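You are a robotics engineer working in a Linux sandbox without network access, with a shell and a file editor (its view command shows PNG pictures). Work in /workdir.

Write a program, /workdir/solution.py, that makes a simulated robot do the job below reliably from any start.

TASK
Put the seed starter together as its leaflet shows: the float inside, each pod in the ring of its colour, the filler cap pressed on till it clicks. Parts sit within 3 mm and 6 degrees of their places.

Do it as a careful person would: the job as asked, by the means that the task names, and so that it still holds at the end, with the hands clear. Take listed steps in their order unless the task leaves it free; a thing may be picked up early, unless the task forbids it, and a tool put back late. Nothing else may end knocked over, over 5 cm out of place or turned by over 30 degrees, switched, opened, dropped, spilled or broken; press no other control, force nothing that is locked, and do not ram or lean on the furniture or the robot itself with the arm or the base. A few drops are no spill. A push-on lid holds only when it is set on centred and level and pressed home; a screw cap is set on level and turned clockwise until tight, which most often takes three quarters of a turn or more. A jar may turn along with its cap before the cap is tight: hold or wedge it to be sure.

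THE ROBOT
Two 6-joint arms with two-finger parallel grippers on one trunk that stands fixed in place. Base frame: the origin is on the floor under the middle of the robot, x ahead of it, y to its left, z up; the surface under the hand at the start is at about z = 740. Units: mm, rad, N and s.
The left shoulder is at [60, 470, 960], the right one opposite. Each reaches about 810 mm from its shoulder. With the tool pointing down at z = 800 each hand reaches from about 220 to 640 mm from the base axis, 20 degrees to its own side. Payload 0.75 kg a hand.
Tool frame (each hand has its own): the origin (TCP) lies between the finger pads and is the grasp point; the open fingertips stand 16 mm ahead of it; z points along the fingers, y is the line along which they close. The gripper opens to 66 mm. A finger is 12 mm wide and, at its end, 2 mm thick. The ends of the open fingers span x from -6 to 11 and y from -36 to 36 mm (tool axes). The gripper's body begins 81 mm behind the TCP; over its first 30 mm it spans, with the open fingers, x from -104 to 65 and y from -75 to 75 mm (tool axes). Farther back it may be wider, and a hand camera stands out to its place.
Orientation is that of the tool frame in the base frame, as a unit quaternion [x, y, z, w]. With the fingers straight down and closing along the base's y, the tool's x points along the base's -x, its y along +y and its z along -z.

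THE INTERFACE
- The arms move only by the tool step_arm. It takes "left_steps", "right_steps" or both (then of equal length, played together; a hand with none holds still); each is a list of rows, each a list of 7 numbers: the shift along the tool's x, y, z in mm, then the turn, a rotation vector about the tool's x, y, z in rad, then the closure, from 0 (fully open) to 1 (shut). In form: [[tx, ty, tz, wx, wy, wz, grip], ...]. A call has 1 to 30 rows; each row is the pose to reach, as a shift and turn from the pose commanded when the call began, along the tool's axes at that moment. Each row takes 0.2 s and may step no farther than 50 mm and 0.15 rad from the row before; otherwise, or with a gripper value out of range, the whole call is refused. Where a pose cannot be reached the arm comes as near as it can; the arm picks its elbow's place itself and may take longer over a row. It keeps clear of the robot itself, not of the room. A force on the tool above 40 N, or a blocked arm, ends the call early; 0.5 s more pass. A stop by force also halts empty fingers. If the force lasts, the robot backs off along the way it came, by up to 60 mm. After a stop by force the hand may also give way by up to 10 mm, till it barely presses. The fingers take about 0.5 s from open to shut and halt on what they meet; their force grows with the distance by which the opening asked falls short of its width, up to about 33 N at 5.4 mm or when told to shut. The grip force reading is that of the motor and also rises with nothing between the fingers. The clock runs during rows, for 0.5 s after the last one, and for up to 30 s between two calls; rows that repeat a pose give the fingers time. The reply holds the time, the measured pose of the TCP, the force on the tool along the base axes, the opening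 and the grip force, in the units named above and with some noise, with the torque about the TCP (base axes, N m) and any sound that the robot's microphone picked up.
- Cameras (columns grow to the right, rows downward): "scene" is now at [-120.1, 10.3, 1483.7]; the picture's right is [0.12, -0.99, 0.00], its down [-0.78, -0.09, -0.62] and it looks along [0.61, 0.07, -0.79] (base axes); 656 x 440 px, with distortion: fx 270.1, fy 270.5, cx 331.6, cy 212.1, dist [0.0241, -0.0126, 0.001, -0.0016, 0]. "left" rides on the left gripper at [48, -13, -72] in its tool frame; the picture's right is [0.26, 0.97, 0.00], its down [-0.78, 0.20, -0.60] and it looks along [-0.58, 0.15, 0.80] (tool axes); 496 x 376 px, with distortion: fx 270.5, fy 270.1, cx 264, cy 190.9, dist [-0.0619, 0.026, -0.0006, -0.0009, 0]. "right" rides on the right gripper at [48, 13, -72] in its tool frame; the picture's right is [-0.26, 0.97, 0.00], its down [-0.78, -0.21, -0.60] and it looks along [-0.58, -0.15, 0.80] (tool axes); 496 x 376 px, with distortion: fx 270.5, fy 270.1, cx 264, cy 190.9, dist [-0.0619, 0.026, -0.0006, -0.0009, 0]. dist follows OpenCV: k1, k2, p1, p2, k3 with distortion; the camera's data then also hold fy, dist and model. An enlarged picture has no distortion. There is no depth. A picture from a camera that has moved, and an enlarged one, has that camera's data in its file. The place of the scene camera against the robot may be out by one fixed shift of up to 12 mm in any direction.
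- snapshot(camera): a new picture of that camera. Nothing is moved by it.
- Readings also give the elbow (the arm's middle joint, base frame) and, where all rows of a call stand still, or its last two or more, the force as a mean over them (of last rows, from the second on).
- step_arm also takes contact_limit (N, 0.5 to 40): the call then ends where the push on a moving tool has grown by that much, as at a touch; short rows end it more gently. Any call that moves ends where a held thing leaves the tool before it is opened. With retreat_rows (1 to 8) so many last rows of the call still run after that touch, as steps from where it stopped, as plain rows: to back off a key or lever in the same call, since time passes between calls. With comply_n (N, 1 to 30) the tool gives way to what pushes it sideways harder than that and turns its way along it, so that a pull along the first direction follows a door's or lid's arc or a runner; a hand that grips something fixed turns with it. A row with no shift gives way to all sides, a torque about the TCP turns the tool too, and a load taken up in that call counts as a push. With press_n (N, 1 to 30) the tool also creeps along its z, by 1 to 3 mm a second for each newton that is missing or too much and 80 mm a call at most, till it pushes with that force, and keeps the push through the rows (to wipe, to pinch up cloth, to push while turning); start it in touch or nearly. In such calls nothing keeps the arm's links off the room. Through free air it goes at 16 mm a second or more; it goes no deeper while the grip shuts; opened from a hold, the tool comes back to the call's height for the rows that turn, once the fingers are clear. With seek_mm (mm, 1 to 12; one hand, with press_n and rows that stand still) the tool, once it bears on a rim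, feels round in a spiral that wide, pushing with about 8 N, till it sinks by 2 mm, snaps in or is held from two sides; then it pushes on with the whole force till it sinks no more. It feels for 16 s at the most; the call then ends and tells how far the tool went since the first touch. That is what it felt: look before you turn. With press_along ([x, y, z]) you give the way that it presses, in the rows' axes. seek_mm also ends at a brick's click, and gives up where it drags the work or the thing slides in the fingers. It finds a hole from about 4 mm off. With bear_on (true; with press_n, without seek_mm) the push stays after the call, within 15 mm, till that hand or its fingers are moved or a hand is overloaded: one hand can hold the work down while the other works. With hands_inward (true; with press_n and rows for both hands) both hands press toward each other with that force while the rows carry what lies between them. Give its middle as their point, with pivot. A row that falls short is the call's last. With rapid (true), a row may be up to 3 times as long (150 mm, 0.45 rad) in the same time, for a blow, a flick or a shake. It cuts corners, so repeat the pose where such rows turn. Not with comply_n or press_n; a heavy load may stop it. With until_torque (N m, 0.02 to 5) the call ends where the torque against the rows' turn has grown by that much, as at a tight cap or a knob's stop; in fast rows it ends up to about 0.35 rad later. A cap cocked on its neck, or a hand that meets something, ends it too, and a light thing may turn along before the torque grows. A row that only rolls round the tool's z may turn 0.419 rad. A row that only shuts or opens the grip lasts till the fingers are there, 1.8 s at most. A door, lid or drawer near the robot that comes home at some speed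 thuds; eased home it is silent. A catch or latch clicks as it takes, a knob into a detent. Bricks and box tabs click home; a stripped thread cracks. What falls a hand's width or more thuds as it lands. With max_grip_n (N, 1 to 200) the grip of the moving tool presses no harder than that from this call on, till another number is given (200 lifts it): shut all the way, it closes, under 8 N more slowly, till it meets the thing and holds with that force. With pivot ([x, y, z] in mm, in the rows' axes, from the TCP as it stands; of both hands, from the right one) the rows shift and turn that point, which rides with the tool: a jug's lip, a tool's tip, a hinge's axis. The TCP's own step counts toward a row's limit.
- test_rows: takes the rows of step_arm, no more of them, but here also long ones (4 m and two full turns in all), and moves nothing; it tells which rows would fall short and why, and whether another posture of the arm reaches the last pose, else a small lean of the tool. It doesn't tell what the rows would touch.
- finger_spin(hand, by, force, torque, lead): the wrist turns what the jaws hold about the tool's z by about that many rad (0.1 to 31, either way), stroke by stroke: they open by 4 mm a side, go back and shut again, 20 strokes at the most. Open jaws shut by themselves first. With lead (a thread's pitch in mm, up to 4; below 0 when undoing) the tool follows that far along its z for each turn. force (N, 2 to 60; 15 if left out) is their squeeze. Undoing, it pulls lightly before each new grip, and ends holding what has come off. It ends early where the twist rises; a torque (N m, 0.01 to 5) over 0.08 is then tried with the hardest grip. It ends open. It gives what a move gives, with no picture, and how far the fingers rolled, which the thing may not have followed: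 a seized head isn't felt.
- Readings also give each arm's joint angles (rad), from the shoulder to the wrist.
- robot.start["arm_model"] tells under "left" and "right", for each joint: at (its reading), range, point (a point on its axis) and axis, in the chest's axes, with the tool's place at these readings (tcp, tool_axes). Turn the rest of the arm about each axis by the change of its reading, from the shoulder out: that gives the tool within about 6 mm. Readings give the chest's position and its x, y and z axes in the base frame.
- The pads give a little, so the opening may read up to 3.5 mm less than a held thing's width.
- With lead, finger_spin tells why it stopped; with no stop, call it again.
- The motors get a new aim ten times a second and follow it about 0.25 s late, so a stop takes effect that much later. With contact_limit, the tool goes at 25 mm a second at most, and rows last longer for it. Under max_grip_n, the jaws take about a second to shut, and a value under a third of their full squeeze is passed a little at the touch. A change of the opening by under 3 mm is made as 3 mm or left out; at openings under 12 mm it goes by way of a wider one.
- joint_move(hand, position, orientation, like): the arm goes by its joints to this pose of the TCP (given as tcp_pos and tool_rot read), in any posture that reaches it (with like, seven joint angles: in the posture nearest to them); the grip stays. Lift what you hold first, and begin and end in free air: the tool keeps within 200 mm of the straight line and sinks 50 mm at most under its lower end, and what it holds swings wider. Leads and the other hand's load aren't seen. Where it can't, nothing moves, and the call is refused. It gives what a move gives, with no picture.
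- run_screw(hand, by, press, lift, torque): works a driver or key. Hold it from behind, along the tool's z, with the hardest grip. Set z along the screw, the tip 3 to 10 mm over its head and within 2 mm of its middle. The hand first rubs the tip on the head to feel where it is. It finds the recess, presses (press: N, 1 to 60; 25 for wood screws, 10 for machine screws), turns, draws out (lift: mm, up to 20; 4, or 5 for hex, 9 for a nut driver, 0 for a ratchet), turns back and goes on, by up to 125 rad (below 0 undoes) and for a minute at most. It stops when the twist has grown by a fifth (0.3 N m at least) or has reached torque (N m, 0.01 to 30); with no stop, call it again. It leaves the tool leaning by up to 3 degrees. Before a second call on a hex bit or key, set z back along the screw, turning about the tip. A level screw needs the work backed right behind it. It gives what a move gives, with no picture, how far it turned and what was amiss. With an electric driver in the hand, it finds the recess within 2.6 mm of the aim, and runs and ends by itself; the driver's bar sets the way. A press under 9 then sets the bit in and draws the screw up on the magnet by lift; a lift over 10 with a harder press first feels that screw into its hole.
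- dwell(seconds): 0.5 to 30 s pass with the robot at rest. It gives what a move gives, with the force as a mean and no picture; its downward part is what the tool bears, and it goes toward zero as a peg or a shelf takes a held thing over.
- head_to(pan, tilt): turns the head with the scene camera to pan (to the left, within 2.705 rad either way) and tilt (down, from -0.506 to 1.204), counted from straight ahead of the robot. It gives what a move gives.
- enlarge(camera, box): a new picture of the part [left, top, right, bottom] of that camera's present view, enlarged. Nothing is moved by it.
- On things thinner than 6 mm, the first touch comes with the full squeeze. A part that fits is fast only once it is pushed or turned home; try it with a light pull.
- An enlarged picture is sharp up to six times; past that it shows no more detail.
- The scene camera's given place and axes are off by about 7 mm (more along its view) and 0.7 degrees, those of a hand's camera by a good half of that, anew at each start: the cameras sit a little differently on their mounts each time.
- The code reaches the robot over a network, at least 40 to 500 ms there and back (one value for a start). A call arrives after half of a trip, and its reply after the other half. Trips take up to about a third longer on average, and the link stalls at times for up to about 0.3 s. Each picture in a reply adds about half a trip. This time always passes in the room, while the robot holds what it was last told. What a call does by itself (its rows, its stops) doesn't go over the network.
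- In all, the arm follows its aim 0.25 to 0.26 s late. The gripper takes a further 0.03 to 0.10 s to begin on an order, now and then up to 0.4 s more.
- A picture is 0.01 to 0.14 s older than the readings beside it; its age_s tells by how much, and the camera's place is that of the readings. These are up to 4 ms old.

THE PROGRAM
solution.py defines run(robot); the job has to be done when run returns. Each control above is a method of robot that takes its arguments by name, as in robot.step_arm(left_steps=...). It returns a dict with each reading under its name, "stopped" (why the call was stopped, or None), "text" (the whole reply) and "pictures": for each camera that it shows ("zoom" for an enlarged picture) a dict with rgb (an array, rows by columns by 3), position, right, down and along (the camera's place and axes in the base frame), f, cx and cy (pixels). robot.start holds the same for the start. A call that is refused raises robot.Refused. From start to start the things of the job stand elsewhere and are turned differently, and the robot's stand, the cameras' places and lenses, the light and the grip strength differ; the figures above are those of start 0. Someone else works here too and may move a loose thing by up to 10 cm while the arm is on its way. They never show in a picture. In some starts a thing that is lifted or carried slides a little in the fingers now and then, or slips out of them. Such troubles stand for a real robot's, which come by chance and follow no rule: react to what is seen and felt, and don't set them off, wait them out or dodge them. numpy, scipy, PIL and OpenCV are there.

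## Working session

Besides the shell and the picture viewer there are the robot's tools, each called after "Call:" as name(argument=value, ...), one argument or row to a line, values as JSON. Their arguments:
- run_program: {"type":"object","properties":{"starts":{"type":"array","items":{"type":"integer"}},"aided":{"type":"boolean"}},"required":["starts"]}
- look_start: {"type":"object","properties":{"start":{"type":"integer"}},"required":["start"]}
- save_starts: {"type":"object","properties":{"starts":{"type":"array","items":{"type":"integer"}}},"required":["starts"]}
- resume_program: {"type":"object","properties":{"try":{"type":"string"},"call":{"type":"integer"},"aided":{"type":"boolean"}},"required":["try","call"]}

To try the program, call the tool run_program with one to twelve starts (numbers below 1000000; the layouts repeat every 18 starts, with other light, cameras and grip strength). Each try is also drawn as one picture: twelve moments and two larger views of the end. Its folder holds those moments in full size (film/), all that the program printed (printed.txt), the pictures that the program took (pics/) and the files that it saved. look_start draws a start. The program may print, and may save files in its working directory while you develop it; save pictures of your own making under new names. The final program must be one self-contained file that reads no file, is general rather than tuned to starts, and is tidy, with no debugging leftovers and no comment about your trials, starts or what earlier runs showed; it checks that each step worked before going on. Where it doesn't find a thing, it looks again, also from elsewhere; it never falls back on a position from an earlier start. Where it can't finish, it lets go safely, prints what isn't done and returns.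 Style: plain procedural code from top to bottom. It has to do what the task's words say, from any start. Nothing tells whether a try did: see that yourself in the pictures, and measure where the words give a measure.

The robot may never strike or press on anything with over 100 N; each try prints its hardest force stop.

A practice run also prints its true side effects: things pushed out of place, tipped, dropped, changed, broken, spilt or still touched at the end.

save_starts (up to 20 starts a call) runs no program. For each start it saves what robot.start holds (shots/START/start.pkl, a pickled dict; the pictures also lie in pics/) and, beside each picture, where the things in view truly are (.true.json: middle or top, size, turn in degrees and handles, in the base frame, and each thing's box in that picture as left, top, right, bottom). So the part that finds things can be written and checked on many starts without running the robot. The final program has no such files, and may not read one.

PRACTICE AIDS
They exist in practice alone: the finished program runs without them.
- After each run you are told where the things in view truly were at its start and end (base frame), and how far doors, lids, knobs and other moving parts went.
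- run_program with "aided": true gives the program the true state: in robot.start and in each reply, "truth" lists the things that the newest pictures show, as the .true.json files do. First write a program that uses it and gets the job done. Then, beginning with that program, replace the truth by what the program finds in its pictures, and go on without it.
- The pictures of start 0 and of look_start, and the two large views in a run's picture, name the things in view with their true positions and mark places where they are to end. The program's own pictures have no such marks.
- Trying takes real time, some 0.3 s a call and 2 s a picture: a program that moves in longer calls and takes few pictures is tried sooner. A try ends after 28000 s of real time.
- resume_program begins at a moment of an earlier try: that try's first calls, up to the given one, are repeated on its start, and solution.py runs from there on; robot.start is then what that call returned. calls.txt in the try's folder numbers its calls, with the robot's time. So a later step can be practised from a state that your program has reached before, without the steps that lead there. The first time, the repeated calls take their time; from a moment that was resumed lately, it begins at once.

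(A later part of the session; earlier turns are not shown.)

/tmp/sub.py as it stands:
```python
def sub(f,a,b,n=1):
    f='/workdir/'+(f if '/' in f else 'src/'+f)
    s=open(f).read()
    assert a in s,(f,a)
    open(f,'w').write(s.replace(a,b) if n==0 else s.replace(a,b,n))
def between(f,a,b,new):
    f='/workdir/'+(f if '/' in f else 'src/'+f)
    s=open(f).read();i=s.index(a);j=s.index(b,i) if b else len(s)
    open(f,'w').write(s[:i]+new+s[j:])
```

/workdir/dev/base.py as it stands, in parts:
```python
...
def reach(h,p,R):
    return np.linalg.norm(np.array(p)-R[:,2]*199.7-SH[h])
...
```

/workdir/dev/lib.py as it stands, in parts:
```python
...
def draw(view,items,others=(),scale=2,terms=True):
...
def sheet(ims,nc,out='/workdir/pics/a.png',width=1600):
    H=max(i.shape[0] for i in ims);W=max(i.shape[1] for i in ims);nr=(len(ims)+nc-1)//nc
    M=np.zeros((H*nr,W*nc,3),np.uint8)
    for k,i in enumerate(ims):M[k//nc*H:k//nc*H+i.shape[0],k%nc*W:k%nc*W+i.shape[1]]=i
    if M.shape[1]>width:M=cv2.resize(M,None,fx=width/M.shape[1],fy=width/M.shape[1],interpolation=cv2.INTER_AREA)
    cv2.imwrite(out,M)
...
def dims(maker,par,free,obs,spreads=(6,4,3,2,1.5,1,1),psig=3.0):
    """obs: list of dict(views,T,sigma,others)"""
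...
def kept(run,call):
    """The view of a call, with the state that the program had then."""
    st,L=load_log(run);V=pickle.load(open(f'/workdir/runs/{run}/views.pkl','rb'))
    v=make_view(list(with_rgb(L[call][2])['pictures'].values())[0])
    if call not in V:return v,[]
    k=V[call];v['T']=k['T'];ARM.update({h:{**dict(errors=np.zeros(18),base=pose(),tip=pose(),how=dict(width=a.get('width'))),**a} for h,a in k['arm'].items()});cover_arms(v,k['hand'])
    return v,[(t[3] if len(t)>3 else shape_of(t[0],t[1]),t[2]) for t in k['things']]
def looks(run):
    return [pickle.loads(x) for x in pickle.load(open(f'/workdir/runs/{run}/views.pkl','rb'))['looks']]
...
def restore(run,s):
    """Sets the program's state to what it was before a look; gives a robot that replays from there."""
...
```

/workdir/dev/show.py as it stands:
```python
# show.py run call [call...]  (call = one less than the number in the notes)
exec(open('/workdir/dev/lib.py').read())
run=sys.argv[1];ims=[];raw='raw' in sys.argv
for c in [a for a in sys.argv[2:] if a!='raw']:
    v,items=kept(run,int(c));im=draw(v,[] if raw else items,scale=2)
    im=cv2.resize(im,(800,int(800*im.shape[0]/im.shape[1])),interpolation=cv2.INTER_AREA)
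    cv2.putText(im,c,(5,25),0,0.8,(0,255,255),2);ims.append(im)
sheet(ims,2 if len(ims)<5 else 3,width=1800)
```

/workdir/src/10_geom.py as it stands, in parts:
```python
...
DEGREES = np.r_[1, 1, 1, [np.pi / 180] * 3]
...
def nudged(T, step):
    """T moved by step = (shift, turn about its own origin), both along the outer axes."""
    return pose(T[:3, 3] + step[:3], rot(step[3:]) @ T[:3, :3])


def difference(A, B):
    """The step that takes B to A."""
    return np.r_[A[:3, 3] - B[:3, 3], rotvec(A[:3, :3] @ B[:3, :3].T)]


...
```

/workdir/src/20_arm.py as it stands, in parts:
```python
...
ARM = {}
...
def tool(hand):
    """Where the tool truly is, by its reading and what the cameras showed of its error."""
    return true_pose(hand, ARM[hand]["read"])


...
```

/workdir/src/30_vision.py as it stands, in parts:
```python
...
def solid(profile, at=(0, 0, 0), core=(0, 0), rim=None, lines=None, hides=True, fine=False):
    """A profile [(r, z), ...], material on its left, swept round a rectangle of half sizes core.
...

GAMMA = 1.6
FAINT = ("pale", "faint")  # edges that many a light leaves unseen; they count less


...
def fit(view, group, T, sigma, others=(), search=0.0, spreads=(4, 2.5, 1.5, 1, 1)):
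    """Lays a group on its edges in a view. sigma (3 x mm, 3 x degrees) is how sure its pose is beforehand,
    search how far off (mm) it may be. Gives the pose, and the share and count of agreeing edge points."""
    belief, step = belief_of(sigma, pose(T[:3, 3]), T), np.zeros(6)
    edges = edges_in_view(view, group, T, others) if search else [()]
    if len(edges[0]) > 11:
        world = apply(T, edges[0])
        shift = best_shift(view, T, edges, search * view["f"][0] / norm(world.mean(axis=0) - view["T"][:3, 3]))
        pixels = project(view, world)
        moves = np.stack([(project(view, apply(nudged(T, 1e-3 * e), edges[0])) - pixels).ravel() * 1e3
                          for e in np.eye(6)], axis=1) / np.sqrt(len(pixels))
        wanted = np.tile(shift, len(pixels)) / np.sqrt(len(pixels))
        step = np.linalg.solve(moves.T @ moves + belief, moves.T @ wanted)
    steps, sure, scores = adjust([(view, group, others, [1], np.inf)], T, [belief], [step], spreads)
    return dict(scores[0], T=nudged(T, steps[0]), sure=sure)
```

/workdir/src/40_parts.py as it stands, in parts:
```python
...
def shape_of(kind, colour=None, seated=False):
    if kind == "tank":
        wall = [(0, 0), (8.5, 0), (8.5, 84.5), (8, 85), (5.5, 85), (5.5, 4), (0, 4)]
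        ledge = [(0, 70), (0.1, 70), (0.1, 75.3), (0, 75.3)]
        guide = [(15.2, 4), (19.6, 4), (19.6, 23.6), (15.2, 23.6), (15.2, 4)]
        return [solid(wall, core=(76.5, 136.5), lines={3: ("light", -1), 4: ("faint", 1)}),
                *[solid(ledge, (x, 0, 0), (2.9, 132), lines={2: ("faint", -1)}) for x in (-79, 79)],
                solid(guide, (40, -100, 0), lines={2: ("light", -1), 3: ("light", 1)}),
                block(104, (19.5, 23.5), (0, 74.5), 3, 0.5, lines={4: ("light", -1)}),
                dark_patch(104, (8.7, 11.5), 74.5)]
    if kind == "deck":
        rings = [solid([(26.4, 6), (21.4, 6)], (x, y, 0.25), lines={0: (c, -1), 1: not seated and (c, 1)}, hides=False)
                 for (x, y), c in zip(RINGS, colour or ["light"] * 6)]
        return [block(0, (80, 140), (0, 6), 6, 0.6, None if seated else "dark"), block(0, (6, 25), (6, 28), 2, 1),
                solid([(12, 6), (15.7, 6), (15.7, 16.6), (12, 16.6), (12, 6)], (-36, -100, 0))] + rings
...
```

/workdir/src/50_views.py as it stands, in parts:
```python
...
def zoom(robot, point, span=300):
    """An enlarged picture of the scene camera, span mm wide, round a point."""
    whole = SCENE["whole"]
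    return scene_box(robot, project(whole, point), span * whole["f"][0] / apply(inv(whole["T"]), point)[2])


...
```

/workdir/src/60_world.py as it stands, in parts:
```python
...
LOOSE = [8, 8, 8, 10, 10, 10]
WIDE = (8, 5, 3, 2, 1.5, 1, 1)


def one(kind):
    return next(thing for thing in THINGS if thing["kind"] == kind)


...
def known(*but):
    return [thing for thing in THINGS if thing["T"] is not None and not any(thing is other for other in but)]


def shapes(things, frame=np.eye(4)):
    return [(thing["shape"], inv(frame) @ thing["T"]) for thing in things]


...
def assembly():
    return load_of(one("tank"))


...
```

```bash
cd /workdir; grep -n "assembly\|=====\|SETBACK" runs/022_start40/notes.txt | head -50; ls runs/022_start40; ls shots | head -30
```

```text
24:[20 12s] ===== float
53:[54 72s] assembly [-5.5 -4.6 -0.1 0.0 0.0 -0.2] 0.04 0.83 True
58:[54 72s] ===== float
71:[66 98s] assembly [0.2 -0.0 -0.2 -0.0 0.0 0.0] 0.79 0.79 False
76:[69 100s] assembly [0.0 0.1 -0.2 -0.0 0.0 0.0] 0.78 0.78 False
83:[73 105s] assembly [-0.0 0.0 -0.2 -0.0 0.0 -0.1] 0.82 0.83 False
88:[78 110s] assembly [-0.0 0.1 -0.1 -0.0 0.0 -0.0] 0.75 0.74 False
93:[86 119s] assembly [0.0 -0.0 -0.0 -0.0 -0.0 0.0] 0.80 0.81 False
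96:[86 119s] ===== deck
112:[100 138s] assembly [0.3 0.2 -0.1 0.0 -0.0 0.1] 0.70 0.71 False
120:[107 143s] assembly [3.3 0.2 -0.0 0.0 -0.0 -0.1] 0.42 0.60 True
127:[110 146s] assembly [10.9 0.4 -0.0 -0.0 -0.0 0.1] 0.56 0.66 True
134:[114 150s] assembly [8.1 0.3 -0.0 0.0 -0.0 -0.0] 0.33 0.57 True
141:[118 153s] assembly [6.9 0.2 -0.0 0.0 -0.0 0.0] 0.31 0.53 True
148:[122 157s] assembly [7.0 0.3 0.0 0.0 -0.0 -0.0] 0.29 0.49 True
156:[127 161s] assembly [6.8 0.2 0.0 -0.0 -0.0 0.0] 0.27 0.50 True
161:[128 161s] SETBACK the deck cannot be lined up with its seat
163:[136 169s] assembly [-12.6 -0.4 -0.1 -0.0 -0.0 0.1] 0.16 0.24 True
167:[136 169s] ===== deck
169:[138 176s] assembly [0.5 -0.0 -0.0 0.0 -0.0 0.1] 0.71 0.71 False
179:[147 184s] assembly [-1.4 -0.1 0.0 0.0 -0.0 -0.0] 0.39 0.51 True
188:[153 190s] assembly [-0.3 0.2 -0.0 0.0 -0.0 0.2] 0.47 0.47 False
196:[157 196s] SETBACK the left hand is held up by something
198:[165 202s] assembly [0.7 0.1 -0.1 -0.0 0.0 0.2] 0.76 0.76 False
201:[165 202s] ===== deck
206:[178 216s] assembly [0.3 0.0 -0.1 -0.0 0.0 0.1] 0.75 0.74 False
209:[178 216s] ===== deck
223:[190 234s] assembly [0.5 0.0 -0.0 0.0 -0.0 0.1] 0.68 0.69 False
230:[196 239s] assembly [-1.0 -0.1 0.0 0.0 -0.0 -0.2] 0.46 0.57 True
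241:[204 246s] assembly [-0.4 0.1 0.0 0.0 -0.0 0.1] 0.49 0.54 True
249:[209 252s] assembly [-0.4 -0.0 -0.0 0.0 -0.0 0.1] 0.52 0.51 False
256:[213 256s] assembly [-0.6 0.1 -0.0 0.0 -0.0 0.0] 0.51 0.53 False
267:[221 263s] assembly [2.6 0.4 0.0 -0.0 0.0 1.3] 0.53 0.45 False
274:[224 266s] SETBACK the left hand is held up by something
276:[232 273s] assembly [-5.3 8.4 -0.1 -0.0 0.0 1.8] 0.06 0.77 True
279:[232 273s] ===== deck
281:[234 280s] assembly [0.4 0.1 -0.0 -0.0 -0.0 -0.1] 0.71 0.71 False
291:[243 288s] assembly [2.6 1.1 0.0 -0.0 0.0 0.1] 0.14 0.52 True
299:[247 292s] SETBACK the left hand is held up by something
301:[255 299s] assembly [-2.8 -0.9 -0.0 -0.0 0.0 0.4] 0.33 0.79 True
304:[255 299s] ===== deck
310:[269 316s] assembly [0.0 0.0 -0.0 -0.0 0.0 -0.0] 0.79 0.79 False
313:[269 316s] ===== deck
326:[280 332s] assembly [0.5 0.2 -0.0 0.0 -0.0 0.0] 0.67 0.67 False
334:[287 337s] assembly [-1.0 -0.2 0.1 0.0 -0.0 -0.2] 0.50 0.58 True
345:[295 345s] assembly [-0.8 0.0 0.0 0.0 -0.0 0.1] 0.45 0.48 False
351:[298 348s] assembly [-0.6 -0.0 -0.0 0.0 -0.0 0.1] 0.51 0.54 False
359:[303 353s] assembly [-0.5 -0.0 -0.0 0.0 0.0 -0.0] 0.51 0.52 False
370:[311 359s] assembly [-0.7 0.1 -0.0 -0.0 0.0 0.0] 0.46 0.47 False
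377:[314 362s] SETBACK the left hand is held up by something
calls.txt
film
film.png
log.pkl
notes.txt
pics
printed.txt
solution.py
views.pkl
0
1
10
11
12
13
14
15
16
17
2
3
4
5
6
7
8
9
```

View /workdir/start0/pics/000_scene.png

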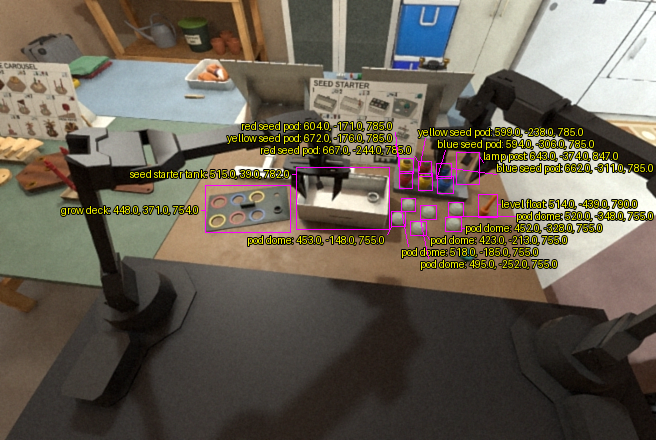

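```bash
cd /workdir; python3 dev/show.py 022_start40 98 105 108 112
```

```text
Traceback (most recent call last):
  File "/workdir/dev/show.py", line 5, in <module>
    v,items=kept(run,int(c));im=draw(v,[] if raw else items,scale=2)
            ~~~~^^^^^^^^^^^^
  File "<string>", line 89, in kept
IndexError: list index out of range
```

```bash
cd /workdir; python3 dev/show.py 022_start40 99 106 109 113
```

```text
(no output)
```

View /workdir/pics/a.png

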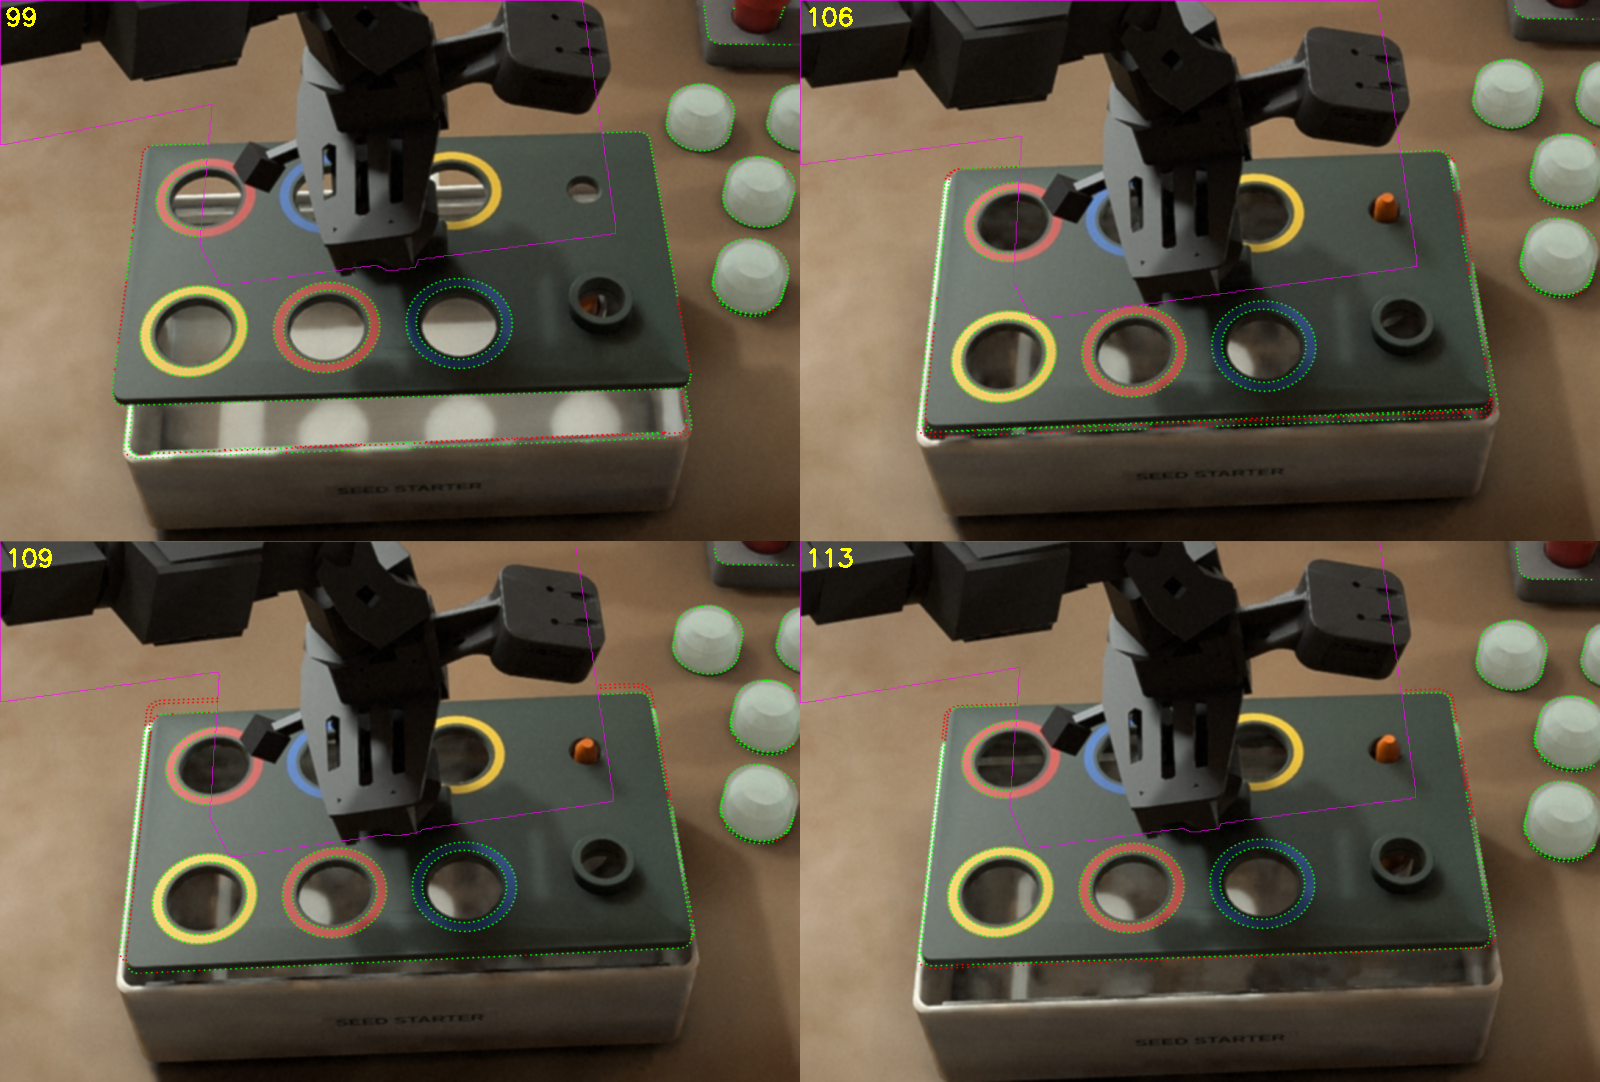

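```bash
cd /workdir; cat > /tmp/t1.py <<'E'
exec(open('/workdir/dev/lib.py').read())
def maker(r=8.5,z=0.0,rt=8.5):
    return shape_of('tank')+[solid([(0,z),(r,z),(rt,80)],core=(76.5,136.5),rim='any',hides=False)]
obs=[];ims=[]
for s in range(31,43):
    run=f'022_start{s}'
    V=pickle.load(open(f'/workdir/runs/{run}/views.pkl','rb'))
    calls=sorted(c for c in V if isinstance(c,int) and V[c]['hand'] is None)
    c=calls[0]
    v,items=kept(run,c)
    obs.append(dict(views=[v],T=items[0][1],sigma=[1,1,0.2,0.1,0.1,0.3],others=items[1:]))
par=dims(maker,dict(r=8.5,z=0.0,rt=8.5),['r','z','rt'],obs,spreads=(3,2,1.5,1,1))
par=dims(maker,dict(r=8.5,z=0.0,rt=8.5),['r'],obs,spreads=(3,2,1.5,1,1))
for o in obs[:6]:
    ims.append(draw(o['views'][0],[(maker(**par),o['T'])],o['others'],scale=1))
sheet(ims,3,width=1900)
E
python3 /tmp/t1.py
```

```text
10537/12696 r=8.39(0.09) z=-1.02(0.24) rt=8.50(0.09)
10522/12723 r=8.60(0.06)
```

View /workdir/pics/a.png

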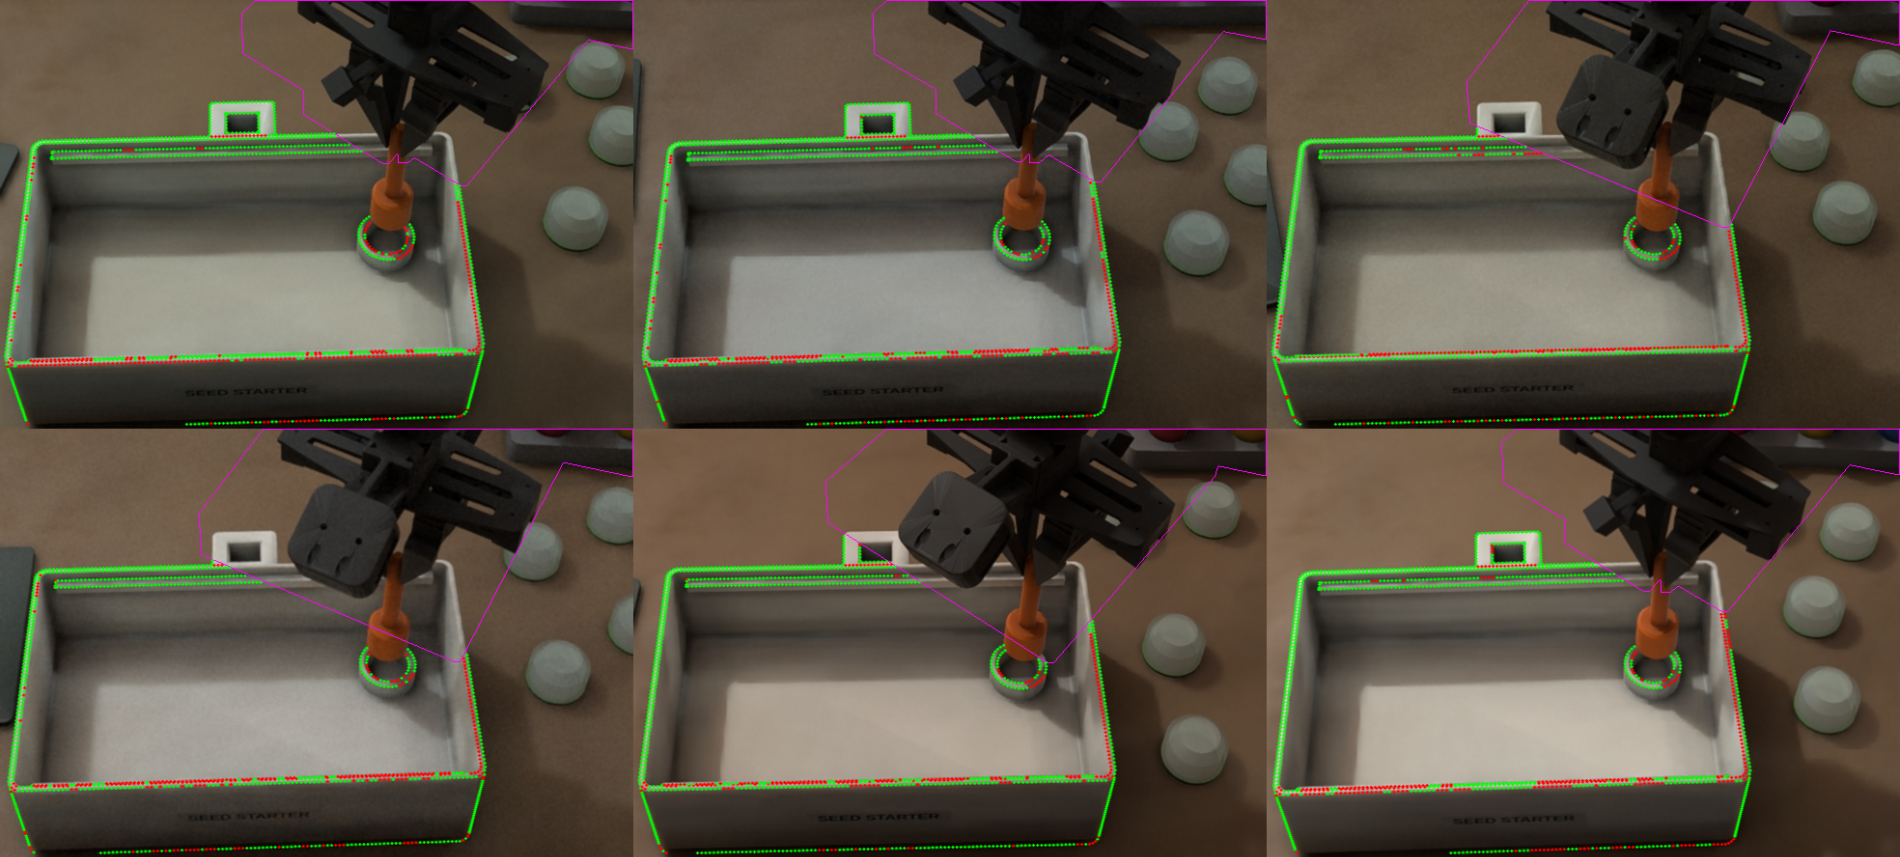

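```bash
cd /workdir; python3 - <<'E'
exec(open('/tmp/sub.py').read())
sub('40_parts.py','''                *[solid(ledge,''','''                solid([(0, -0.7), (8.5, -0.7), (8.5, 80)], core=(76.5, 136.5), rim="any", hides=False),
                *[solid(ledge,''')
E
cat > /tmp/t2.py <<'E'
exec(open('/workdir/dev/lib.py').read())
def note(*a):pass
for run in sys.argv[1:]:
    line=run
    for s in looks(run):
        if s['name']!='observe':continue
        r,hand,(thing,base)=restore(run,s)
        if thing['kind'] not in('deck',):continue
        try:view=zoom(r,(0,0,0))
        except Done:continue
        parts,T=assembly(),one('tank')['T']
        group,others=shapes(parts,T),shapes(known(*parts))
        still=fit(view,group,T,[0.3,0.3,0.1,0.05,0.05,0.1],others,spreads=(1,))
        moved=fit(view,group,T,[10,10,0.3,0.1,0.1,4],others,10,WIDE)
        d=difference(moved['T'],T)/DEGREES
        line+='\n  %d %s z%.0f d(%.1f %.1f %.1f) still %.2f %.2f %d  moved %.2f %.2f %d'%(s['call'],'H' if ARM[hand]['held'] else ' ',thing['T'][2,3],d[0],d[1],d[5],still['share'],still['strength'],still['visible'],moved['share'],moved['strength'],moved['visible'])
    print(line)
E
python3 /tmp/t2.py 022_start40 022_start38 | head -60 &
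python3 /tmp/t2.py 022_start41 022_start31 > /tmp/o2.txt; wait; head -50 /tmp/o2.txt
```

```text
022_start40
  99 H z870 d(1.8 1.0 1.0) still 0.73 0.44 511  moved 0.52 0.34 511
  106 H z828 d(3.4 0.2 -0.1) still 0.52 0.33 628  moved 0.67 0.48 546
  109 H z829 d(0.2 0.0 0.0) still 0.64 0.44 616  moved 0.63 0.44 614
  113 H z831 d(10.0 0.4 0.0) still 0.36 0.19 615  moved 0.46 0.28 340
  117 H z829 d(2.1 0.0 -0.0) still 0.31 0.18 614  moved 0.38 0.22 432
  121 H z831 d(13.3 0.6 0.0) still 0.25 0.15 617  moved 0.37 0.22 343
  126 H z829 d(10.8 0.4 0.1) still 0.27 0.16 614  moved 0.58 0.41 363
  137 H z871 d(2.1 1.1 0.9) still 0.72 0.44 501  moved 0.54 0.35 513
  146 H z830 d(3.0 0.0 -0.0) still 0.49 0.31 613  moved 0.54 0.38 642
  152 H z831 d(4.3 0.3 0.2) still 0.54 0.34 610  moved 0.55 0.39 613
  189 H z869 d(2.3 1.2 1.0) still 0.69 0.42 512  moved 0.53 0.35 509
  195 H z830 d(3.2 0.1 -0.0) still 0.53 0.34 613  moved 0.57 0.41 623
  203 H z830 d(4.1 0.3 0.2) still 0.52 0.34 619  moved 0.55 0.39 621
  208 H z830 d(4.2 0.2 0.1) still 0.54 0.35 593  moved 0.60 0.42 603
  212 H z830 d(4.1 0.3 0.1) still 0.57 0.36 576  moved 0.61 0.42 571
  220 H z830 d(4.0 0.2 0.2) still 0.59 0.36 559  moved 0.62 0.43 553
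  233 H z865 d(0.3 -0.1 -0.1) still 0.70 0.43 513  moved 0.69 0.43 524
  242 H z834 d(2.3 -0.3 0.1) still 0.25 0.13 505  moved 0.68 0.49 421
  279 H z866 d(2.3 1.4 1.0) still 0.69 0.42 491  moved 0.53 0.35 494
  286 H z829 d(1.6 -0.6 1.0) still 0.58 0.37 613  moved 0.45 0.30 592
  294 H z830 d(3.9 0.4 0.1) still 0.53 0.34 641  moved 0.58 0.41 605
  297 H z829 d(4.0 0.4 0.1) still 0.58 0.38 597  moved 0.62 0.44 558
  302 H z829 d(4.1 0.4 0.1) still 0.58 0.37 568  moved 0.64 0.45 544
  310 H z830 d(4.0 0.4 0.1) still 0.57 0.35 550  moved 0.60 0.42 544
  323 H z863 d(0.2 -0.0 -0.0) still 0.68 0.42 522  moved 0.67 0.42 529
  361 H z865 d(2.1 1.4 1.0) still 0.69 0.41 486  moved 0.57 0.38 489
  368 H z829 d(1.7 -0.7 1.0) still 0.57 0.37 613  moved 0.44 0.30 593
  374 H z830 d(2.7 -0.5 1.2) still 0.54 0.36 609  moved 0.42 0.29 568
  379 H z830 d(3.0 -0.5 1.2) still 0.59 0.39 584  moved 0.46 0.31 553
  382 H z829 d(2.8 -0.5 1.1) still 0.59 0.39 626  moved 0.46 0.31 558
  385 H z829 d(2.6 -0.5 1.2) still 0.56 0.36 559  moved 0.44 0.30 524
  392 H z829 d(2.4 1.3 1.2) still 0.50 0.32 542  moved 0.50 0.33 524
  403 H z861 d(2.2 1.3 1.0) still 0.69 0.42 500  moved 0.54 0.37 503
022_start38
  100 H z870 d(3.8 0.0 0.1) still 0.83 0.43 517  moved 0.49 0.34 512
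  107 H z830 d(4.0 0.1 0.1) still 0.72 0.43 622  moved 0.60 0.43 441
  111 H z820 d(4.3 0.0 -0.0) still 0.80 0.50 672  moved 0.53 0.39 668
  116   z817 d(4.1 0.1 -0.0) still 0.82 0.52 675  moved 0.53 0.40 683
  138 H z868 d(3.9 -0.0 -0.0) still 0.81 0.43 516  moved 0.39 0.28 510
  147 H z827 d(3.6 0.2 0.1) still 0.76 0.46 667  moved 0.56 0.41 506
  154 H z830 d(4.0 0.1 0.0) still 0.85 0.50 671  moved 0.50 0.35 652
  158 H z830 d(4.1 -0.1 -0.0) still 0.74 0.44 613  moved 0.53 0.38 477
  162 H z829 d(-4.8 0.0 -0.0) still 0.35 0.21 617  moved 0.86 0.53 618
  169 H z831 d(3.8 0.1 0.1) still 0.85 0.49 657  moved 0.48 0.34 672
  174 H z817 d(0.5 0.2 -0.0) still 0.83 0.56 675  moved 0.84 0.56 685
  179   z817 d(0.5 0.1 -0.1) still 0.84 0.58 663  moved 0.84 0.57 662
022_start41
  98 H z871 d(0.2 -0.1 0.1) still 0.73 0.46 505  moved 0.73 0.46 511
  105 H z828 d(3.1 0.1 -0.1) still 0.56 0.36 613  moved 0.71 0.50 550
  112 H z829 d(-4.8 -0.1 0.0) still 0.61 0.42 611  moved 0.76 0.48 617
  119 H z829 d(4.5 0.1 -0.0) still 0.62 0.40 611  moved 0.76 0.53 420
  123 H z829 d(-0.4 0.0 -0.0) still 0.64 0.44 613  moved 0.64 0.44 614
  128 H z830 d(4.6 0.0 -0.1) still 0.68 0.44 609  moved 0.78 0.56 419
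  131 H z829 d(-0.5 0.0 -0.0) still 0.63 0.44 612  moved 0.62 0.43 613
  136 H z819 d(-3.9 0.5 0.0) still 0.53 0.40 670  moved 0.78 0.54 726
  139 H z819 d(-0.2 0.1 -0.1) still 0.77 0.55 690  moved 0.82 0.57 681
  142 H z820 d(-0.2 0.4 -0.2) still 0.79 0.55 669  moved 0.82 0.57 670
  148   z816 d(0.1 -0.1 -0.1) still 0.79 0.57 677  moved 0.80 0.58 677
  167 H z869 d(0.4 -0.1 -0.1) still 0.70 0.43 513  moved 0.69 0.43 509
  173 H z828 d(2.8 0.1 -0.0) still 0.55 0.35 613  moved 0.65 0.45 542
  176 H z830 d(4.4 0.0 -0.1) still 0.48 0.32 612  moved 0.61 0.43 496
  179 H z830 d(-0.5 0.1 0.0) still 0.63 0.44 609  moved 0.61 0.43 614
  183 H z830 d(-8.0 -0.1 -0.0) still 0.38 0.21 609  moved 0.78 0.48 618
  191 H z827 d(4.1 -0.1 -0.1) still 0.63 0.39 635  moved 0.75 0.52 434
  195 H z830 d(-0.6 0.1 -0.1) still 0.63 0.43 630  moved 0.61 0.43 631
  206 H z873 d(0.2 -0.2 0.1) still 0.72 0.47 513  moved 0.71 0.46 512
  210 H z829 d(3.1 0.1 -0.0) still 0.53 0.34 614  moved 0.64 0.45 568
  217 H z828 d(-4.7 -0.0 0.1) still 0.61 0.42 622  moved 0.79 0.47 617
  224 H z830 d(4.4 0.2 -0.1) still 0.61 0.37 644  moved 0.72 0.48 503
  227 H z830 d(-0.5 -0.2 0.0) still 0.66 0.45 611  moved 0.63 0.44 613
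  232 H z818 d(-3.7 0.3 0.0) still 0.53 0.40 673  moved 0.79 0.56 710
  266 H z873 d(0.2 -0.1 0.1) still 0.73 0.47 513  moved 0.72 0.47 509
  270 H z830 d(3.2 0.0 -0.1) still 0.56 0.36 620  moved 0.70 0.51 615
  277 H z829 d(-4.5 -0.1 0.0) still 0.63 0.43 619  moved 0.73 0.46 625
  280 H z827 d(4.6 0.0 0.0) still 0.59 0.38 677  moved 0.66 0.47 486
  284 H z828 d(-4.8 -0.1 -0.0) still 0.61 0.42 633  moved 0.77 0.48 643
  291 H z829 d(4.5 0.1 -0.0) still 0.65 0.42 625  moved 0.73 0.52 479
  297 H z827 d(-4.5 -0.1 0.0) still 0.63 0.44 679  moved 0.79 0.52 682
  308 H z872 d(0.7 -0.0 0.1) still 0.66 0.42 513  moved 0.72 0.46 507
  316 H z832 d(3.0 0.1 -0.1) still 0.59 0.37 617  moved 0.67 0.48 611
  319 H z830 d(4.2 0.1 0.0) still 0.62 0.40 620  moved 0.71 0.51 486
  324 H z829 d(-0.6 0.0 0.0) still 0.63 0.43 624  moved 0.62 0.43 627
  331 H z829 d(4.5 0.0 -0.1) still 0.66 0.42 633  moved 0.67 0.47 572
  335 H z820 d(0.8 0.0 -0.2) still 0.74 0.48 675  moved 0.76 0.51 672
  338 H z816 d(-0.5 2.6 -0.4) still 0.34 0.22 698  moved 0.80 0.58 697
  343   z816 d(-0.3 -0.0 -0.1) still 0.84 0.61 651  moved 0.84 0.61 650
022_start31
  122 H z870 d(1.4 -0.6 -0.0) still 0.60 0.33 514  moved 0.56 0.33 508
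  126 H z828 d(-1.4 -0.1 -0.0) still 0.61 0.38 612  moved 0.85 0.50 614
  129 H z828 d(3.7 0.1 -0.0) still 0.83 0.47 611  moved 0.63 0.44 589
  133 H z816 d(1.1 0.1 0.0) still 0.68 0.46 657  moved 0.76 0.53 651
  138   z817 d(-0.4 -0.0 0.1) still 0.77 0.54 656  moved 0.83 0.58 655
```

```bash
cd /workdir; cat > /tmp/t3.py <<'E'
exec(open('/workdir/dev/lib.py').read())
def note(*a):pass
ims=[]
for run,call in (('022_start38',116),('022_start40',99)):
    s=[s for s in looks(run) if s['call']==call][0]
    r,hand,(thing,base)=restore(run,s)
    view=zoom(r,(0,0,0))
    parts,T=assembly(),one('tank')['T']
    group,others=shapes(parts,T),shapes(known(*parts))
    for sp in (WIDE,(3,2,1.5,1,1),(1,)):
        for search in (0,10):
            moved=fit(view,group,T,[10,10,0.3,0.1,0.1,4],others,search,sp)
            print(run,sp,search,difference(moved['T'],T)/DEGREES,moved['share'],moved['strength'])
    moved=fit(view,group,T,[10,10,0.3,0.1,0.1,4],others,10,WIDE)
    ims.append(draw(view,[(one('tank')['shape'],moved['T'])],others,scale=2))
sheet(ims,2,width=2000)
E
python3 /tmp/t3.py
```

```text
022_start38 (8, 5, 3, 2, 1.5, 1, 1) 0 [ 4.12  0.1  -0.02 -0.01  0.   -0.  ] 0.5345323086477329 0.39962583292344916
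022_start38 (8, 5, 3, 2, 1.5, 1, 1) 10 [ 4.12  0.1  -0.02 -0.01  0.   -0.  ] 0.5345323086477329 0.39962583292344916
022_start38 (3, 2, 1.5, 1, 1) 0 [ 0.47  0.06 -0.06 -0.01 -0.06  0.  ] 0.8279430876440081 0.525754665922883
022_start38 (3, 2, 1.5, 1, 1) 10 [ 0.47  0.06 -0.06 -0.01 -0.06  0.  ] 0.8279430876440081 0.525754665922883
022_start38 (1,) 0 [ 0.41  0.08 -0.06 -0.01 -0.06  0.01] 0.8185924930538417 0.5204129016435872
022_start38 (1,) 10 [ 0.41  0.08 -0.06 -0.01 -0.06  0.01] 0.8185924930538417 0.5204129016435872
022_start40 (8, 5, 3, 2, 1.5, 1, 1) 0 [ 1.82  0.99  0.01 -0.01  0.    0.96] 0.5163883823371114 0.3369952224093776
022_start40 (8, 5, 3, 2, 1.5, 1, 1) 10 [ 1.82  0.99  0.01 -0.01  0.    0.96] 0.5163883823371114 0.3369952224093776
022_start40 (3, 2, 1.5, 1, 1) 0 [ 0.25  0.11 -0.09 -0.01  0.01  0.07] 0.7122126504733252 0.4357251343796606
022_start40 (3, 2, 1.5, 1, 1) 10 [ 0.25  0.11 -0.09 -0.01  0.01  0.07] 0.7122126504733252 0.4357251343796606
022_start40 (1,) 0 [ 0.21  0.1  -0.09 -0.01  0.01  0.06] 0.7181740002300632 0.43898960392620884
022_start40 (1,) 10 [ 0.21  0.1  -0.09 -0.01  0.01  0.06] 0.7181740002300632 0.43898960392620884
```

```bash
cd /workdir; python3 - <<'E'
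exec(open('/tmp/sub.py').read())
sub('30_vision.py','''    return dict(scores[0], T=nudged(T, steps[0]), sure=sure)

''','''    return dict(scores[0], T=nudged(T, steps[0]), sure=sure)


def evidence(found):
    return found["strength"] * found["visible"]


def fit_from_afar(view, group, T, sigma, others, search):
    """As a fit from afar may catch the wrong one of two edges, it is made again with a short reach."""
    far = fit(view, group, T, sigma, others, search, WIDE)
    near = [fit(view, group, start, sigma, others, search, WIDE[2:]) for start in (T, far["T"]) if far["share"] < 0.85]
    return max(far, far, *near, key=lambda found: found["strength"] * found["visible"] ** 0.5)
''')
sub('30_vision.py','''GAMMA = 1.6
''','''GAMMA = 1.6
WIDE = (8, 5, 3, 2, 1.5, 1, 1)  # how many pixels off the edges may be, round by round
''')
sub('60_world.py','''WIDE = (8, 5, 3, 2, 1.5, 1, 1)
''','')
E
cat > /tmp/t4.py <<'E'
exec(open('/workdir/dev/lib.py').read())
N=[]
def note(*a):N.append(a)
_s=shape_of
for run in sys.argv[1:]:
    for s in looks(run)[:40:2]:
        out=f"{s['name']} {s['call']}"
        for foot in (0,1):
            def shape_of(kind,*a,**k):
                x=_s(kind,*a,**k)
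                return x[:1]+x[2:] if kind=='tank' and not foot else x
            r,hand,args=restore(run,s);N.clear()
            try:globals()[s['name']](r,hand,*args)
            except (Setback,Done) as e:out+=' !'
            n=[n for n in N if n[0]==s['name']]
            out+=' | '+args[0]['kind']+' '+str([(float(a),b) for a,b in n[0][-1]] if n else '')+' '+str(tool(hand)[:3,3].round(1))
        print(out)
E
python3 /tmp/t4.py 022_start38 > /tmp/o1.txt & python3 /tmp/t4.py 022_start31; wait; cat /tmp/o1.txt
```

```text
look_at 35 | dome [(1.0, 123), (0.89, 336)] [ 390.8 -175.8  822.6] | dome [(1.0, 123), (0.88, 345)] [ 390.8 -175.8  822.7]
look_at 39 | dome [(0.98, 200), (0.91, 179)] [ 388.2 -175.9  761.8] | dome [(0.98, 200), (0.91, 179)] [ 388.2 -175.9  761.8]
look_at 64 | tank [(0.75, 215), (0.66, 179)] [473.6  16.2 842.3] | tank [(0.81, 302), (0.66, 176)] [473.5  16.3 842.3]
look_at 82 | float [(0.99, 76), (0.86, 309)] [ 445.4 -359.7  893.3] | float [(0.99, 76), (0.86, 309)] [ 445.4 -359.7  893.3]
look_at 86 | float [(0.99, 117), (0.82, 364)] [ 446.7 -359.8  835. ] | float [(0.99, 117), (0.82, 364)] [ 446.7 -359.8  835. ]
observe 94 | float [(0.98, 81), (0.94, 58), (0.68, 169), (0.66, 634)] [361.4 -81.8 861.9] | float [(0.98, 82), (0.95, 59), (0.67, 167), (0.71, 792)] [361.5 -81.8 861.9]
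observe 103 | float [(0.86, 57), (0.99, 74), (0.7, 194), (0.7, 769)] [363.  -84.2 895. ] | float [(0.87, 58), (0.99, 75), (0.71, 195), (0.73, 911)] [363.  -84.2 895. ]
look_at 115 | deck [(0.86, 421), (0.0, 0)] [408.  349.5 794. ] | deck [(0.87, 423), (0.96, 30)] [408.9 351.2 793.6]
observe 122 | deck [(0.81, 341), (0.97, 689), (0.0, 0), (0.66, 185)] [316.5  19.7 896.8] | deck [(0.81, 341), (0.97, 689), (0.0, 0), (0.61, 277)] [316.5  19.7 896.8]
observe 129 | deck [(0.83, 352), (0.96, 678), (0.82, 27), (0.82, 340)] [316.3  16.3 856.4] | deck [(0.83, 351), (0.96, 678), (0.82, 27), (0.83, 474)] [316.3  16.4 856.3]
observe 138 | deck [(0.74, 134), (0.96, 271), (0.82, 209), (0.85, 362)] [317.2  23.6 901.6] | deck [(0.74, 134), (1.0, 282), (0.83, 215), (0.74, 465)] [317.3  23.4 901.9]
look_at 150 | cap [(0.96, 157), (0.98, 100)] [ 345.1 -394.4  786.9] | cap [(0.97, 158), (0.97, 117)] [ 343.9 -394.   787.3]
observe 159 | cap [(0.9, 120), (0.0, 0), (0.9, 107), (0.87, 450), (1.0, 58), (1.0, 321)] [288.5 -82.8 878.7] | cap [(0.9, 120), (0.0, 0), (0.9, 107), (0.77, 542), (1.0, 59), (1.0, 321)] [288.4 -82.9 878.8]
observe 168 | cap [(0.94, 127), (0.0, 0), (0.88, 133), (0.84, 443), (1.0, 54), (0.99, 312)] [285.8 -81.6 858.5] | cap [(0.94, 127), (0.0, 0), (0.89, 134), (0.81, 571), (1.0, 54), (0.99, 313)] [285.7 -81.6 858.6]
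observe 178 | cap [(0.92, 133), (0.99, 67), (0.93, 164), (0.88, 432), (1.0, 64), (1.0, 314)] [282.6 -78.6 900. ] | cap [(0.91, 131), (0.99, 68), (0.93, 163), (0.78, 531), (1.0, 64), (1.0, 314)] [282.5 -78.7 900.1]
look_at 196 | pod [(0.81, 131), (0.85, 370)] [ 571.1 -223.8  862. ] | pod [(0.81, 131), (0.85, 370)] [ 571.1 -223.8  862. ]
look_at 200 | pod [(0.74, 173), (0.76, 270)] [ 603.  -233.2  813.2] | pod [(0.74, 173), (0.76, 270)] [ 603.  -233.2  813.2]
observe 208 | pod [(0.81, 196), (0.9, 10), (1.0, 134), (0.91, 389), (1.0, 60), (0.96, 411)] [351.8 118.8 891.9] | pod [(0.8, 196), (0.91, 10), (0.99, 133), (0.92, 452), (1.0, 60), (0.96, 412)] [351.9 118.7 891.8]
observe 217 | pod [(0.96, 86), (0.98, 30), (0.89, 254), (0.86, 325), (0.76, 102), (0.97, 359)] [336.4  88.6 888.2] | pod [(0.96, 86), (0.98, 30), (0.9, 258), (0.87, 494), (0.76, 101), (0.97, 357)] [336.5  88.6 888.2]
look_at 229 | pod [(0.9, 181), (0.83, 355)] [ 587.  -299.7  835.5] | pod [(0.9, 181), (0.83, 355)] [ 587.  -299.7  835.5]
look_at 35 | tank [(0.81, 211), (0.85, 73)] [435.7  47.8 875.6] | tank [(0.83, 283), (0.84, 71)] [435.8  47.2 874.7]
look_at 39 | tank [(0.74, 242), (0.74, 29)] [434.7  24.4 820.5] | tank [(0.78, 327), (0.74, 29)] [434.4  25.2 822. ]
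look_at 57 | float [(0.99, 105), (0.97, 254)] [ 461.  -365.4  857.9] | float [(0.99, 105), (0.97, 254)] [ 461.  -365.4  857.9]
observe 66 | float [(0.57, 50), (1.0, 10), (0.68, 238), (0.69, 538)] [354.  -81.1 880.8] | float [(0.59, 52), (1.0, 10), (0.68, 238), (0.72, 665)] [354.  -81.2 881. ]
observe 76 | float [(0.64, 46), (0.0, 0), (0.58, 183), (0.83, 499)] [355.7 -79.5 839. ] | float [(0.61, 44), (0.0, 0), (0.58, 182), (0.83, 633)] [356.  -79.4 839.1]
look_at 91 | deck [(0.78, 326), (0.66, 87)] [467.1 389.7 825.4] | deck [(0.78, 326), (0.66, 87)] [467.  389.6 825.4]
look_at 95 | deck [(0.89, 359), (0.0, 0)] [468.4 380.4 767.1] | deck [(0.89, 359), (0.0, 0)] [468.4 380.4 767.1]
observe 107 | deck [(0.86, 313), (0.95, 642), (0.66, 21), (0.71, 344)] [317.7  16.2 862.8] | deck [(0.85, 313), (0.95, 641), (0.85, 28), (0.68, 404)] [317.6  16.2 863. ]
observe 116 | deck [(0.73, 120), (1.0, 267), (0.76, 189), (0.82, 416)] [318.   29.1 907.9] | deck [(0.73, 120), (1.0, 267), (0.78, 190), (0.82, 556)] [318.   29.  907.8]
look_at 128 | deck [(0.74, 131), (0.7, 200)] [320.3  17.5 872.6] | deck [(0.74, 131), (0.7, 200)] [320.3  17.5 872.6]
observe 138 | deck [(0.9, 140), (1.0, 234), (0.0, 0), (0.8, 236)] [319.9  15.8 896.5] | deck [(0.9, 140), (1.0, 234), (0.0, 0), (0.85, 383)] [319.9  15.8 896.5]
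observe 154 | deck [(0.93, 144), (1.0, 230), (0.62, 16), (0.87, 452)] [319.5  13.7 859.3] | deck [(0.93, 144), (1.0, 230), (0.64, 17), (0.85, 570)] [319.5  13.7 859.3]
observe 162 | deck [(0.94, 145), (1.0, 233), (0.72, 44), (0.9, 408)] [323.1  13.7 858.8] | deck [(0.93, 145), (1.0, 233), (0.72, 44), (0.86, 526)] [323.1  13.7 858.7]
observe 174 | deck [(0.94, 144), (0.99, 231), (0.64, 84), (0.85, 410)] [317.1  15.4 846.3] | deck [(0.94, 144), (0.99, 231), (0.64, 85), (0.85, 550)] [317.2  15.4 846.3]
look_at 189 | cap [(0.83, 120), (0.0, 0)] [ 482.8 -481.1  820.9] | cap [(0.83, 120), (0.0, 0)] [ 482.8 -481.1  820.9]
look_at 193 | cap [(0.94, 186), (0.0, 0)] [ 481.1 -479.9  761.3] | cap [(0.94, 186), (0.0, 0)] [ 481.1 -479.9  761.3]
observe 202 | cap [(0.8, 117), (1.0, 9), (0.89, 144), (0.9, 478), (1.0, 51), (1.0, 326)] [286.6 -84.5 860.2] | cap [(0.79, 116), (1.0, 9), (0.89, 146), (0.84, 592), (1.0, 51), (1.0, 326)] [286.6 -84.4 860.3]
observe 211 | cap [(0.64, 94), (0.95, 111), (0.91, 158), (0.91, 460), (1.0, 59), (1.0, 350)] [288.  -84.1 904.5] | cap [(0.64, 94), (0.94, 110), (0.92, 163), (0.86, 584), (1.0, 59), (1.0, 350)] [287.9 -84.1 904.5]
look_at 230 | pod [(0.81, 135), (0.78, 353)] [ 571.4 -189.9  862.7] | pod [(0.81, 135), (0.78, 353)] [ 571.4 -189.9  862.7]
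look_at 234 | pod [(0.74, 183), (0.76, 287)] [ 606.6 -191.1  813.1] | pod [(0.74, 183), (0.76, 287)] [ 606.6 -191.1  813.1]
```

```bash
cd /workdir; for s in 32 33 36 40; do echo == $s; grep -B5 "held up" runs/022_start$s/notes.txt | cut -c1-150 | head -24; done
```

```text
== 32
[718 832s] look_at lamp [0.0 -0.0 -0.1 -0.0 -0.0 -0.0] [-0.0 -0.1 0.0 0.0 0.0 0.1] ((0.97 367) (0.00 0))
[720 834s] locate 1 [1.9 0.6] [-0.6 -0.0 -0.6 -0.1 0.3 0.1] 0.92 339
[720 834s] look_at lamp [-0.0 0.0 0.0 0.0 0.0 0.0] [0.0 0.0 -0.0 -0.0 -0.0 -0.0] ((0.92 338) (0.00 0))
[720 834s]   settle [-5.8 4.0 0.9 0.5 0.2 0.3]
[721 835s]   settle [-1.4 -0.8 6.8 -0.4 -0.2 -0.3]
[721 835s] SETBACK the left hand is held up by something
--
[732 844s] locate 1 [2.0 0.6] [0.2 0.2 0.2 0.1 0.0 0.0] 0.95 334
[732 844s] look_at lamp [0.0 0.0 -0.0 0.0 -0.0 0.0] [-0.0 0.0 0.0 -0.0 0.0 -0.0] ((0.94 332) (0.00 0))
[732 844s]   settle [-8.1 1.7 -0.5 0.2 0.7 -0.1]
[733 846s]   settle [-2.0 0.3 5.3 -0.2 -0.2 0.1]
[734 846s]   settle [4.4 -0.4 9.3 -0.1 -1.9 -0.2]
[734 846s] SETBACK the left hand is held up by something
== 33
[654 1013s] look_at lamp [0.0 -0.0 -0.1 -0.0 -0.0 -0.0] [-0.0 -0.0 0.0 0.0 0.0 0.0] ((0.97 377) (0.00 0))
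[656 1015s] locate 1 [1.9 0.6] [0.4 0.3 -0.5 0.0 -0.0 -0.1] 0.95 426
[656 1015s] look_at lamp [0.0 -0.0 -0.0 -0.0 -0.0 -0.0] [-0.0 0.0 0.0 0.0 0.0 0.0] ((0.94 426) (0.00 0))
[656 1015s]   settle [0.3 0.6 6.9 0.0 -0.3 0.4]
[657 1017s]   settle [1.5 0.4 7.2 -0.1 -1.0 0.3]
[657 1017s] SETBACK the left hand is held up by something
== 36
[640 1072s] observe [-1.2 1.6 -1.0 0.6 -0.0 0.2] [0.1 -0.1 -0.1 0.2 -0.0 0.2] [-0.4 -0.5 0.1 -0.1 -0.1 0.5] ((0.82 276) (0.27 43) (0.72 94) (0.00 0) (
[641 1077s]   settle [1.7 0.1 2.3 -0.2 -0.4 -0.1]
[642 1078s]   settle [1.0 0.4 1.8 -0.3 -0.1 0.4]
[643 1079s]   settle [-0.5 -0.8 0.9 -0.2 0.3 -0.0]
[644 1080s]   settle [1.7 -1.1 6.7 -0.6 -0.3 0.2]
[644 1080s] SETBACK the left hand is held up by something
== 40
[154 190s] observe [-0.4 2.5 0.0 0.0 -0.2 0.6] [-0.0 0.0 0.0 -0.0 0.0 0.0] [0.0 -0.1 0.0 0.0 -0.0 -0.0] ((0.86 345) (0.78 525) (0.46 22) (0.63 317))
[154 190s] lined [-3.7 1.0 2.2 6.4 1.1 -0.6]
[155 195s]   settle [-3.6 0.5 -2.8 0.6 0.2 -0.4]
[156 195s]   settle [-1.9 0.1 -1.4 0.4 -0.3 -0.3]
[157 196s]   settle [5.9 -0.8 5.1 -0.6 -1.7 1.1]
[157 196s] SETBACK the left hand is held up by something
--
[222 263s]   slides (296)
[222 263s] observe [-0.8 0.6 0.6 -0.1 -0.2 0.3] [0.0 0.0 -0.0 0.0 0.0 0.0] [-0.1 -0.0 -0.0 0.0 0.0 -0.0] ((0.85 341) (0.89 566) (0.43 3) (0.60 258))
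[222 263s] lined [-0.8 0.4 -0.9 6.9 1.1 -0.4]
[223 265s]   settle [4.4 -6.4 -4.7 0.9 0.6 0.3]
[224 266s]   settle [0.9 -0.4 -16.8 3.0 1.9 -0.2]
[224 266s] SETBACK the left hand is held up by something
--
[244 288s] observe [0.8 -1.0 1.1 -0.2 -0.8 0.0] [0.0 0.0 -0.0 -0.0 0.0 0.0] [-0.1 0.1 -0.0 -0.0 0.0 0.0] ((0.84 374) (0.94 429) (1.00 34) (0.60 116))
[244 288s] lined [4.6 -1.3 -5.8 7.6 2.5 0.2]
[245 291s]   settle [9.3 -17.3 -20.1 3.3 1.2 0.2]
[246 292s]   settle [11.0 -13.0 5.8 3.7 1.7 1.7]
[247 292s]   settle [11.4 -13.3 5.6 3.6 1.7 1.7]
[247 292s] SETBACK the left hand is held up by something
--
[312 359s]   slides (317)
[312 359s] observe [-0.5 0.5 0.2 -0.1 -0.0 0.0] [0.0 -0.0 0.0 -0.1 -0.0 0.0] [0.0 -0.0 -0.0 0.0 -0.0 -0.0] ((0.86 373) (0.89 542) (0.64 7) (0.52 220))
[312 359s] lined [0.1 0.4 -0.1 6.4 0.8 -0.1]
```

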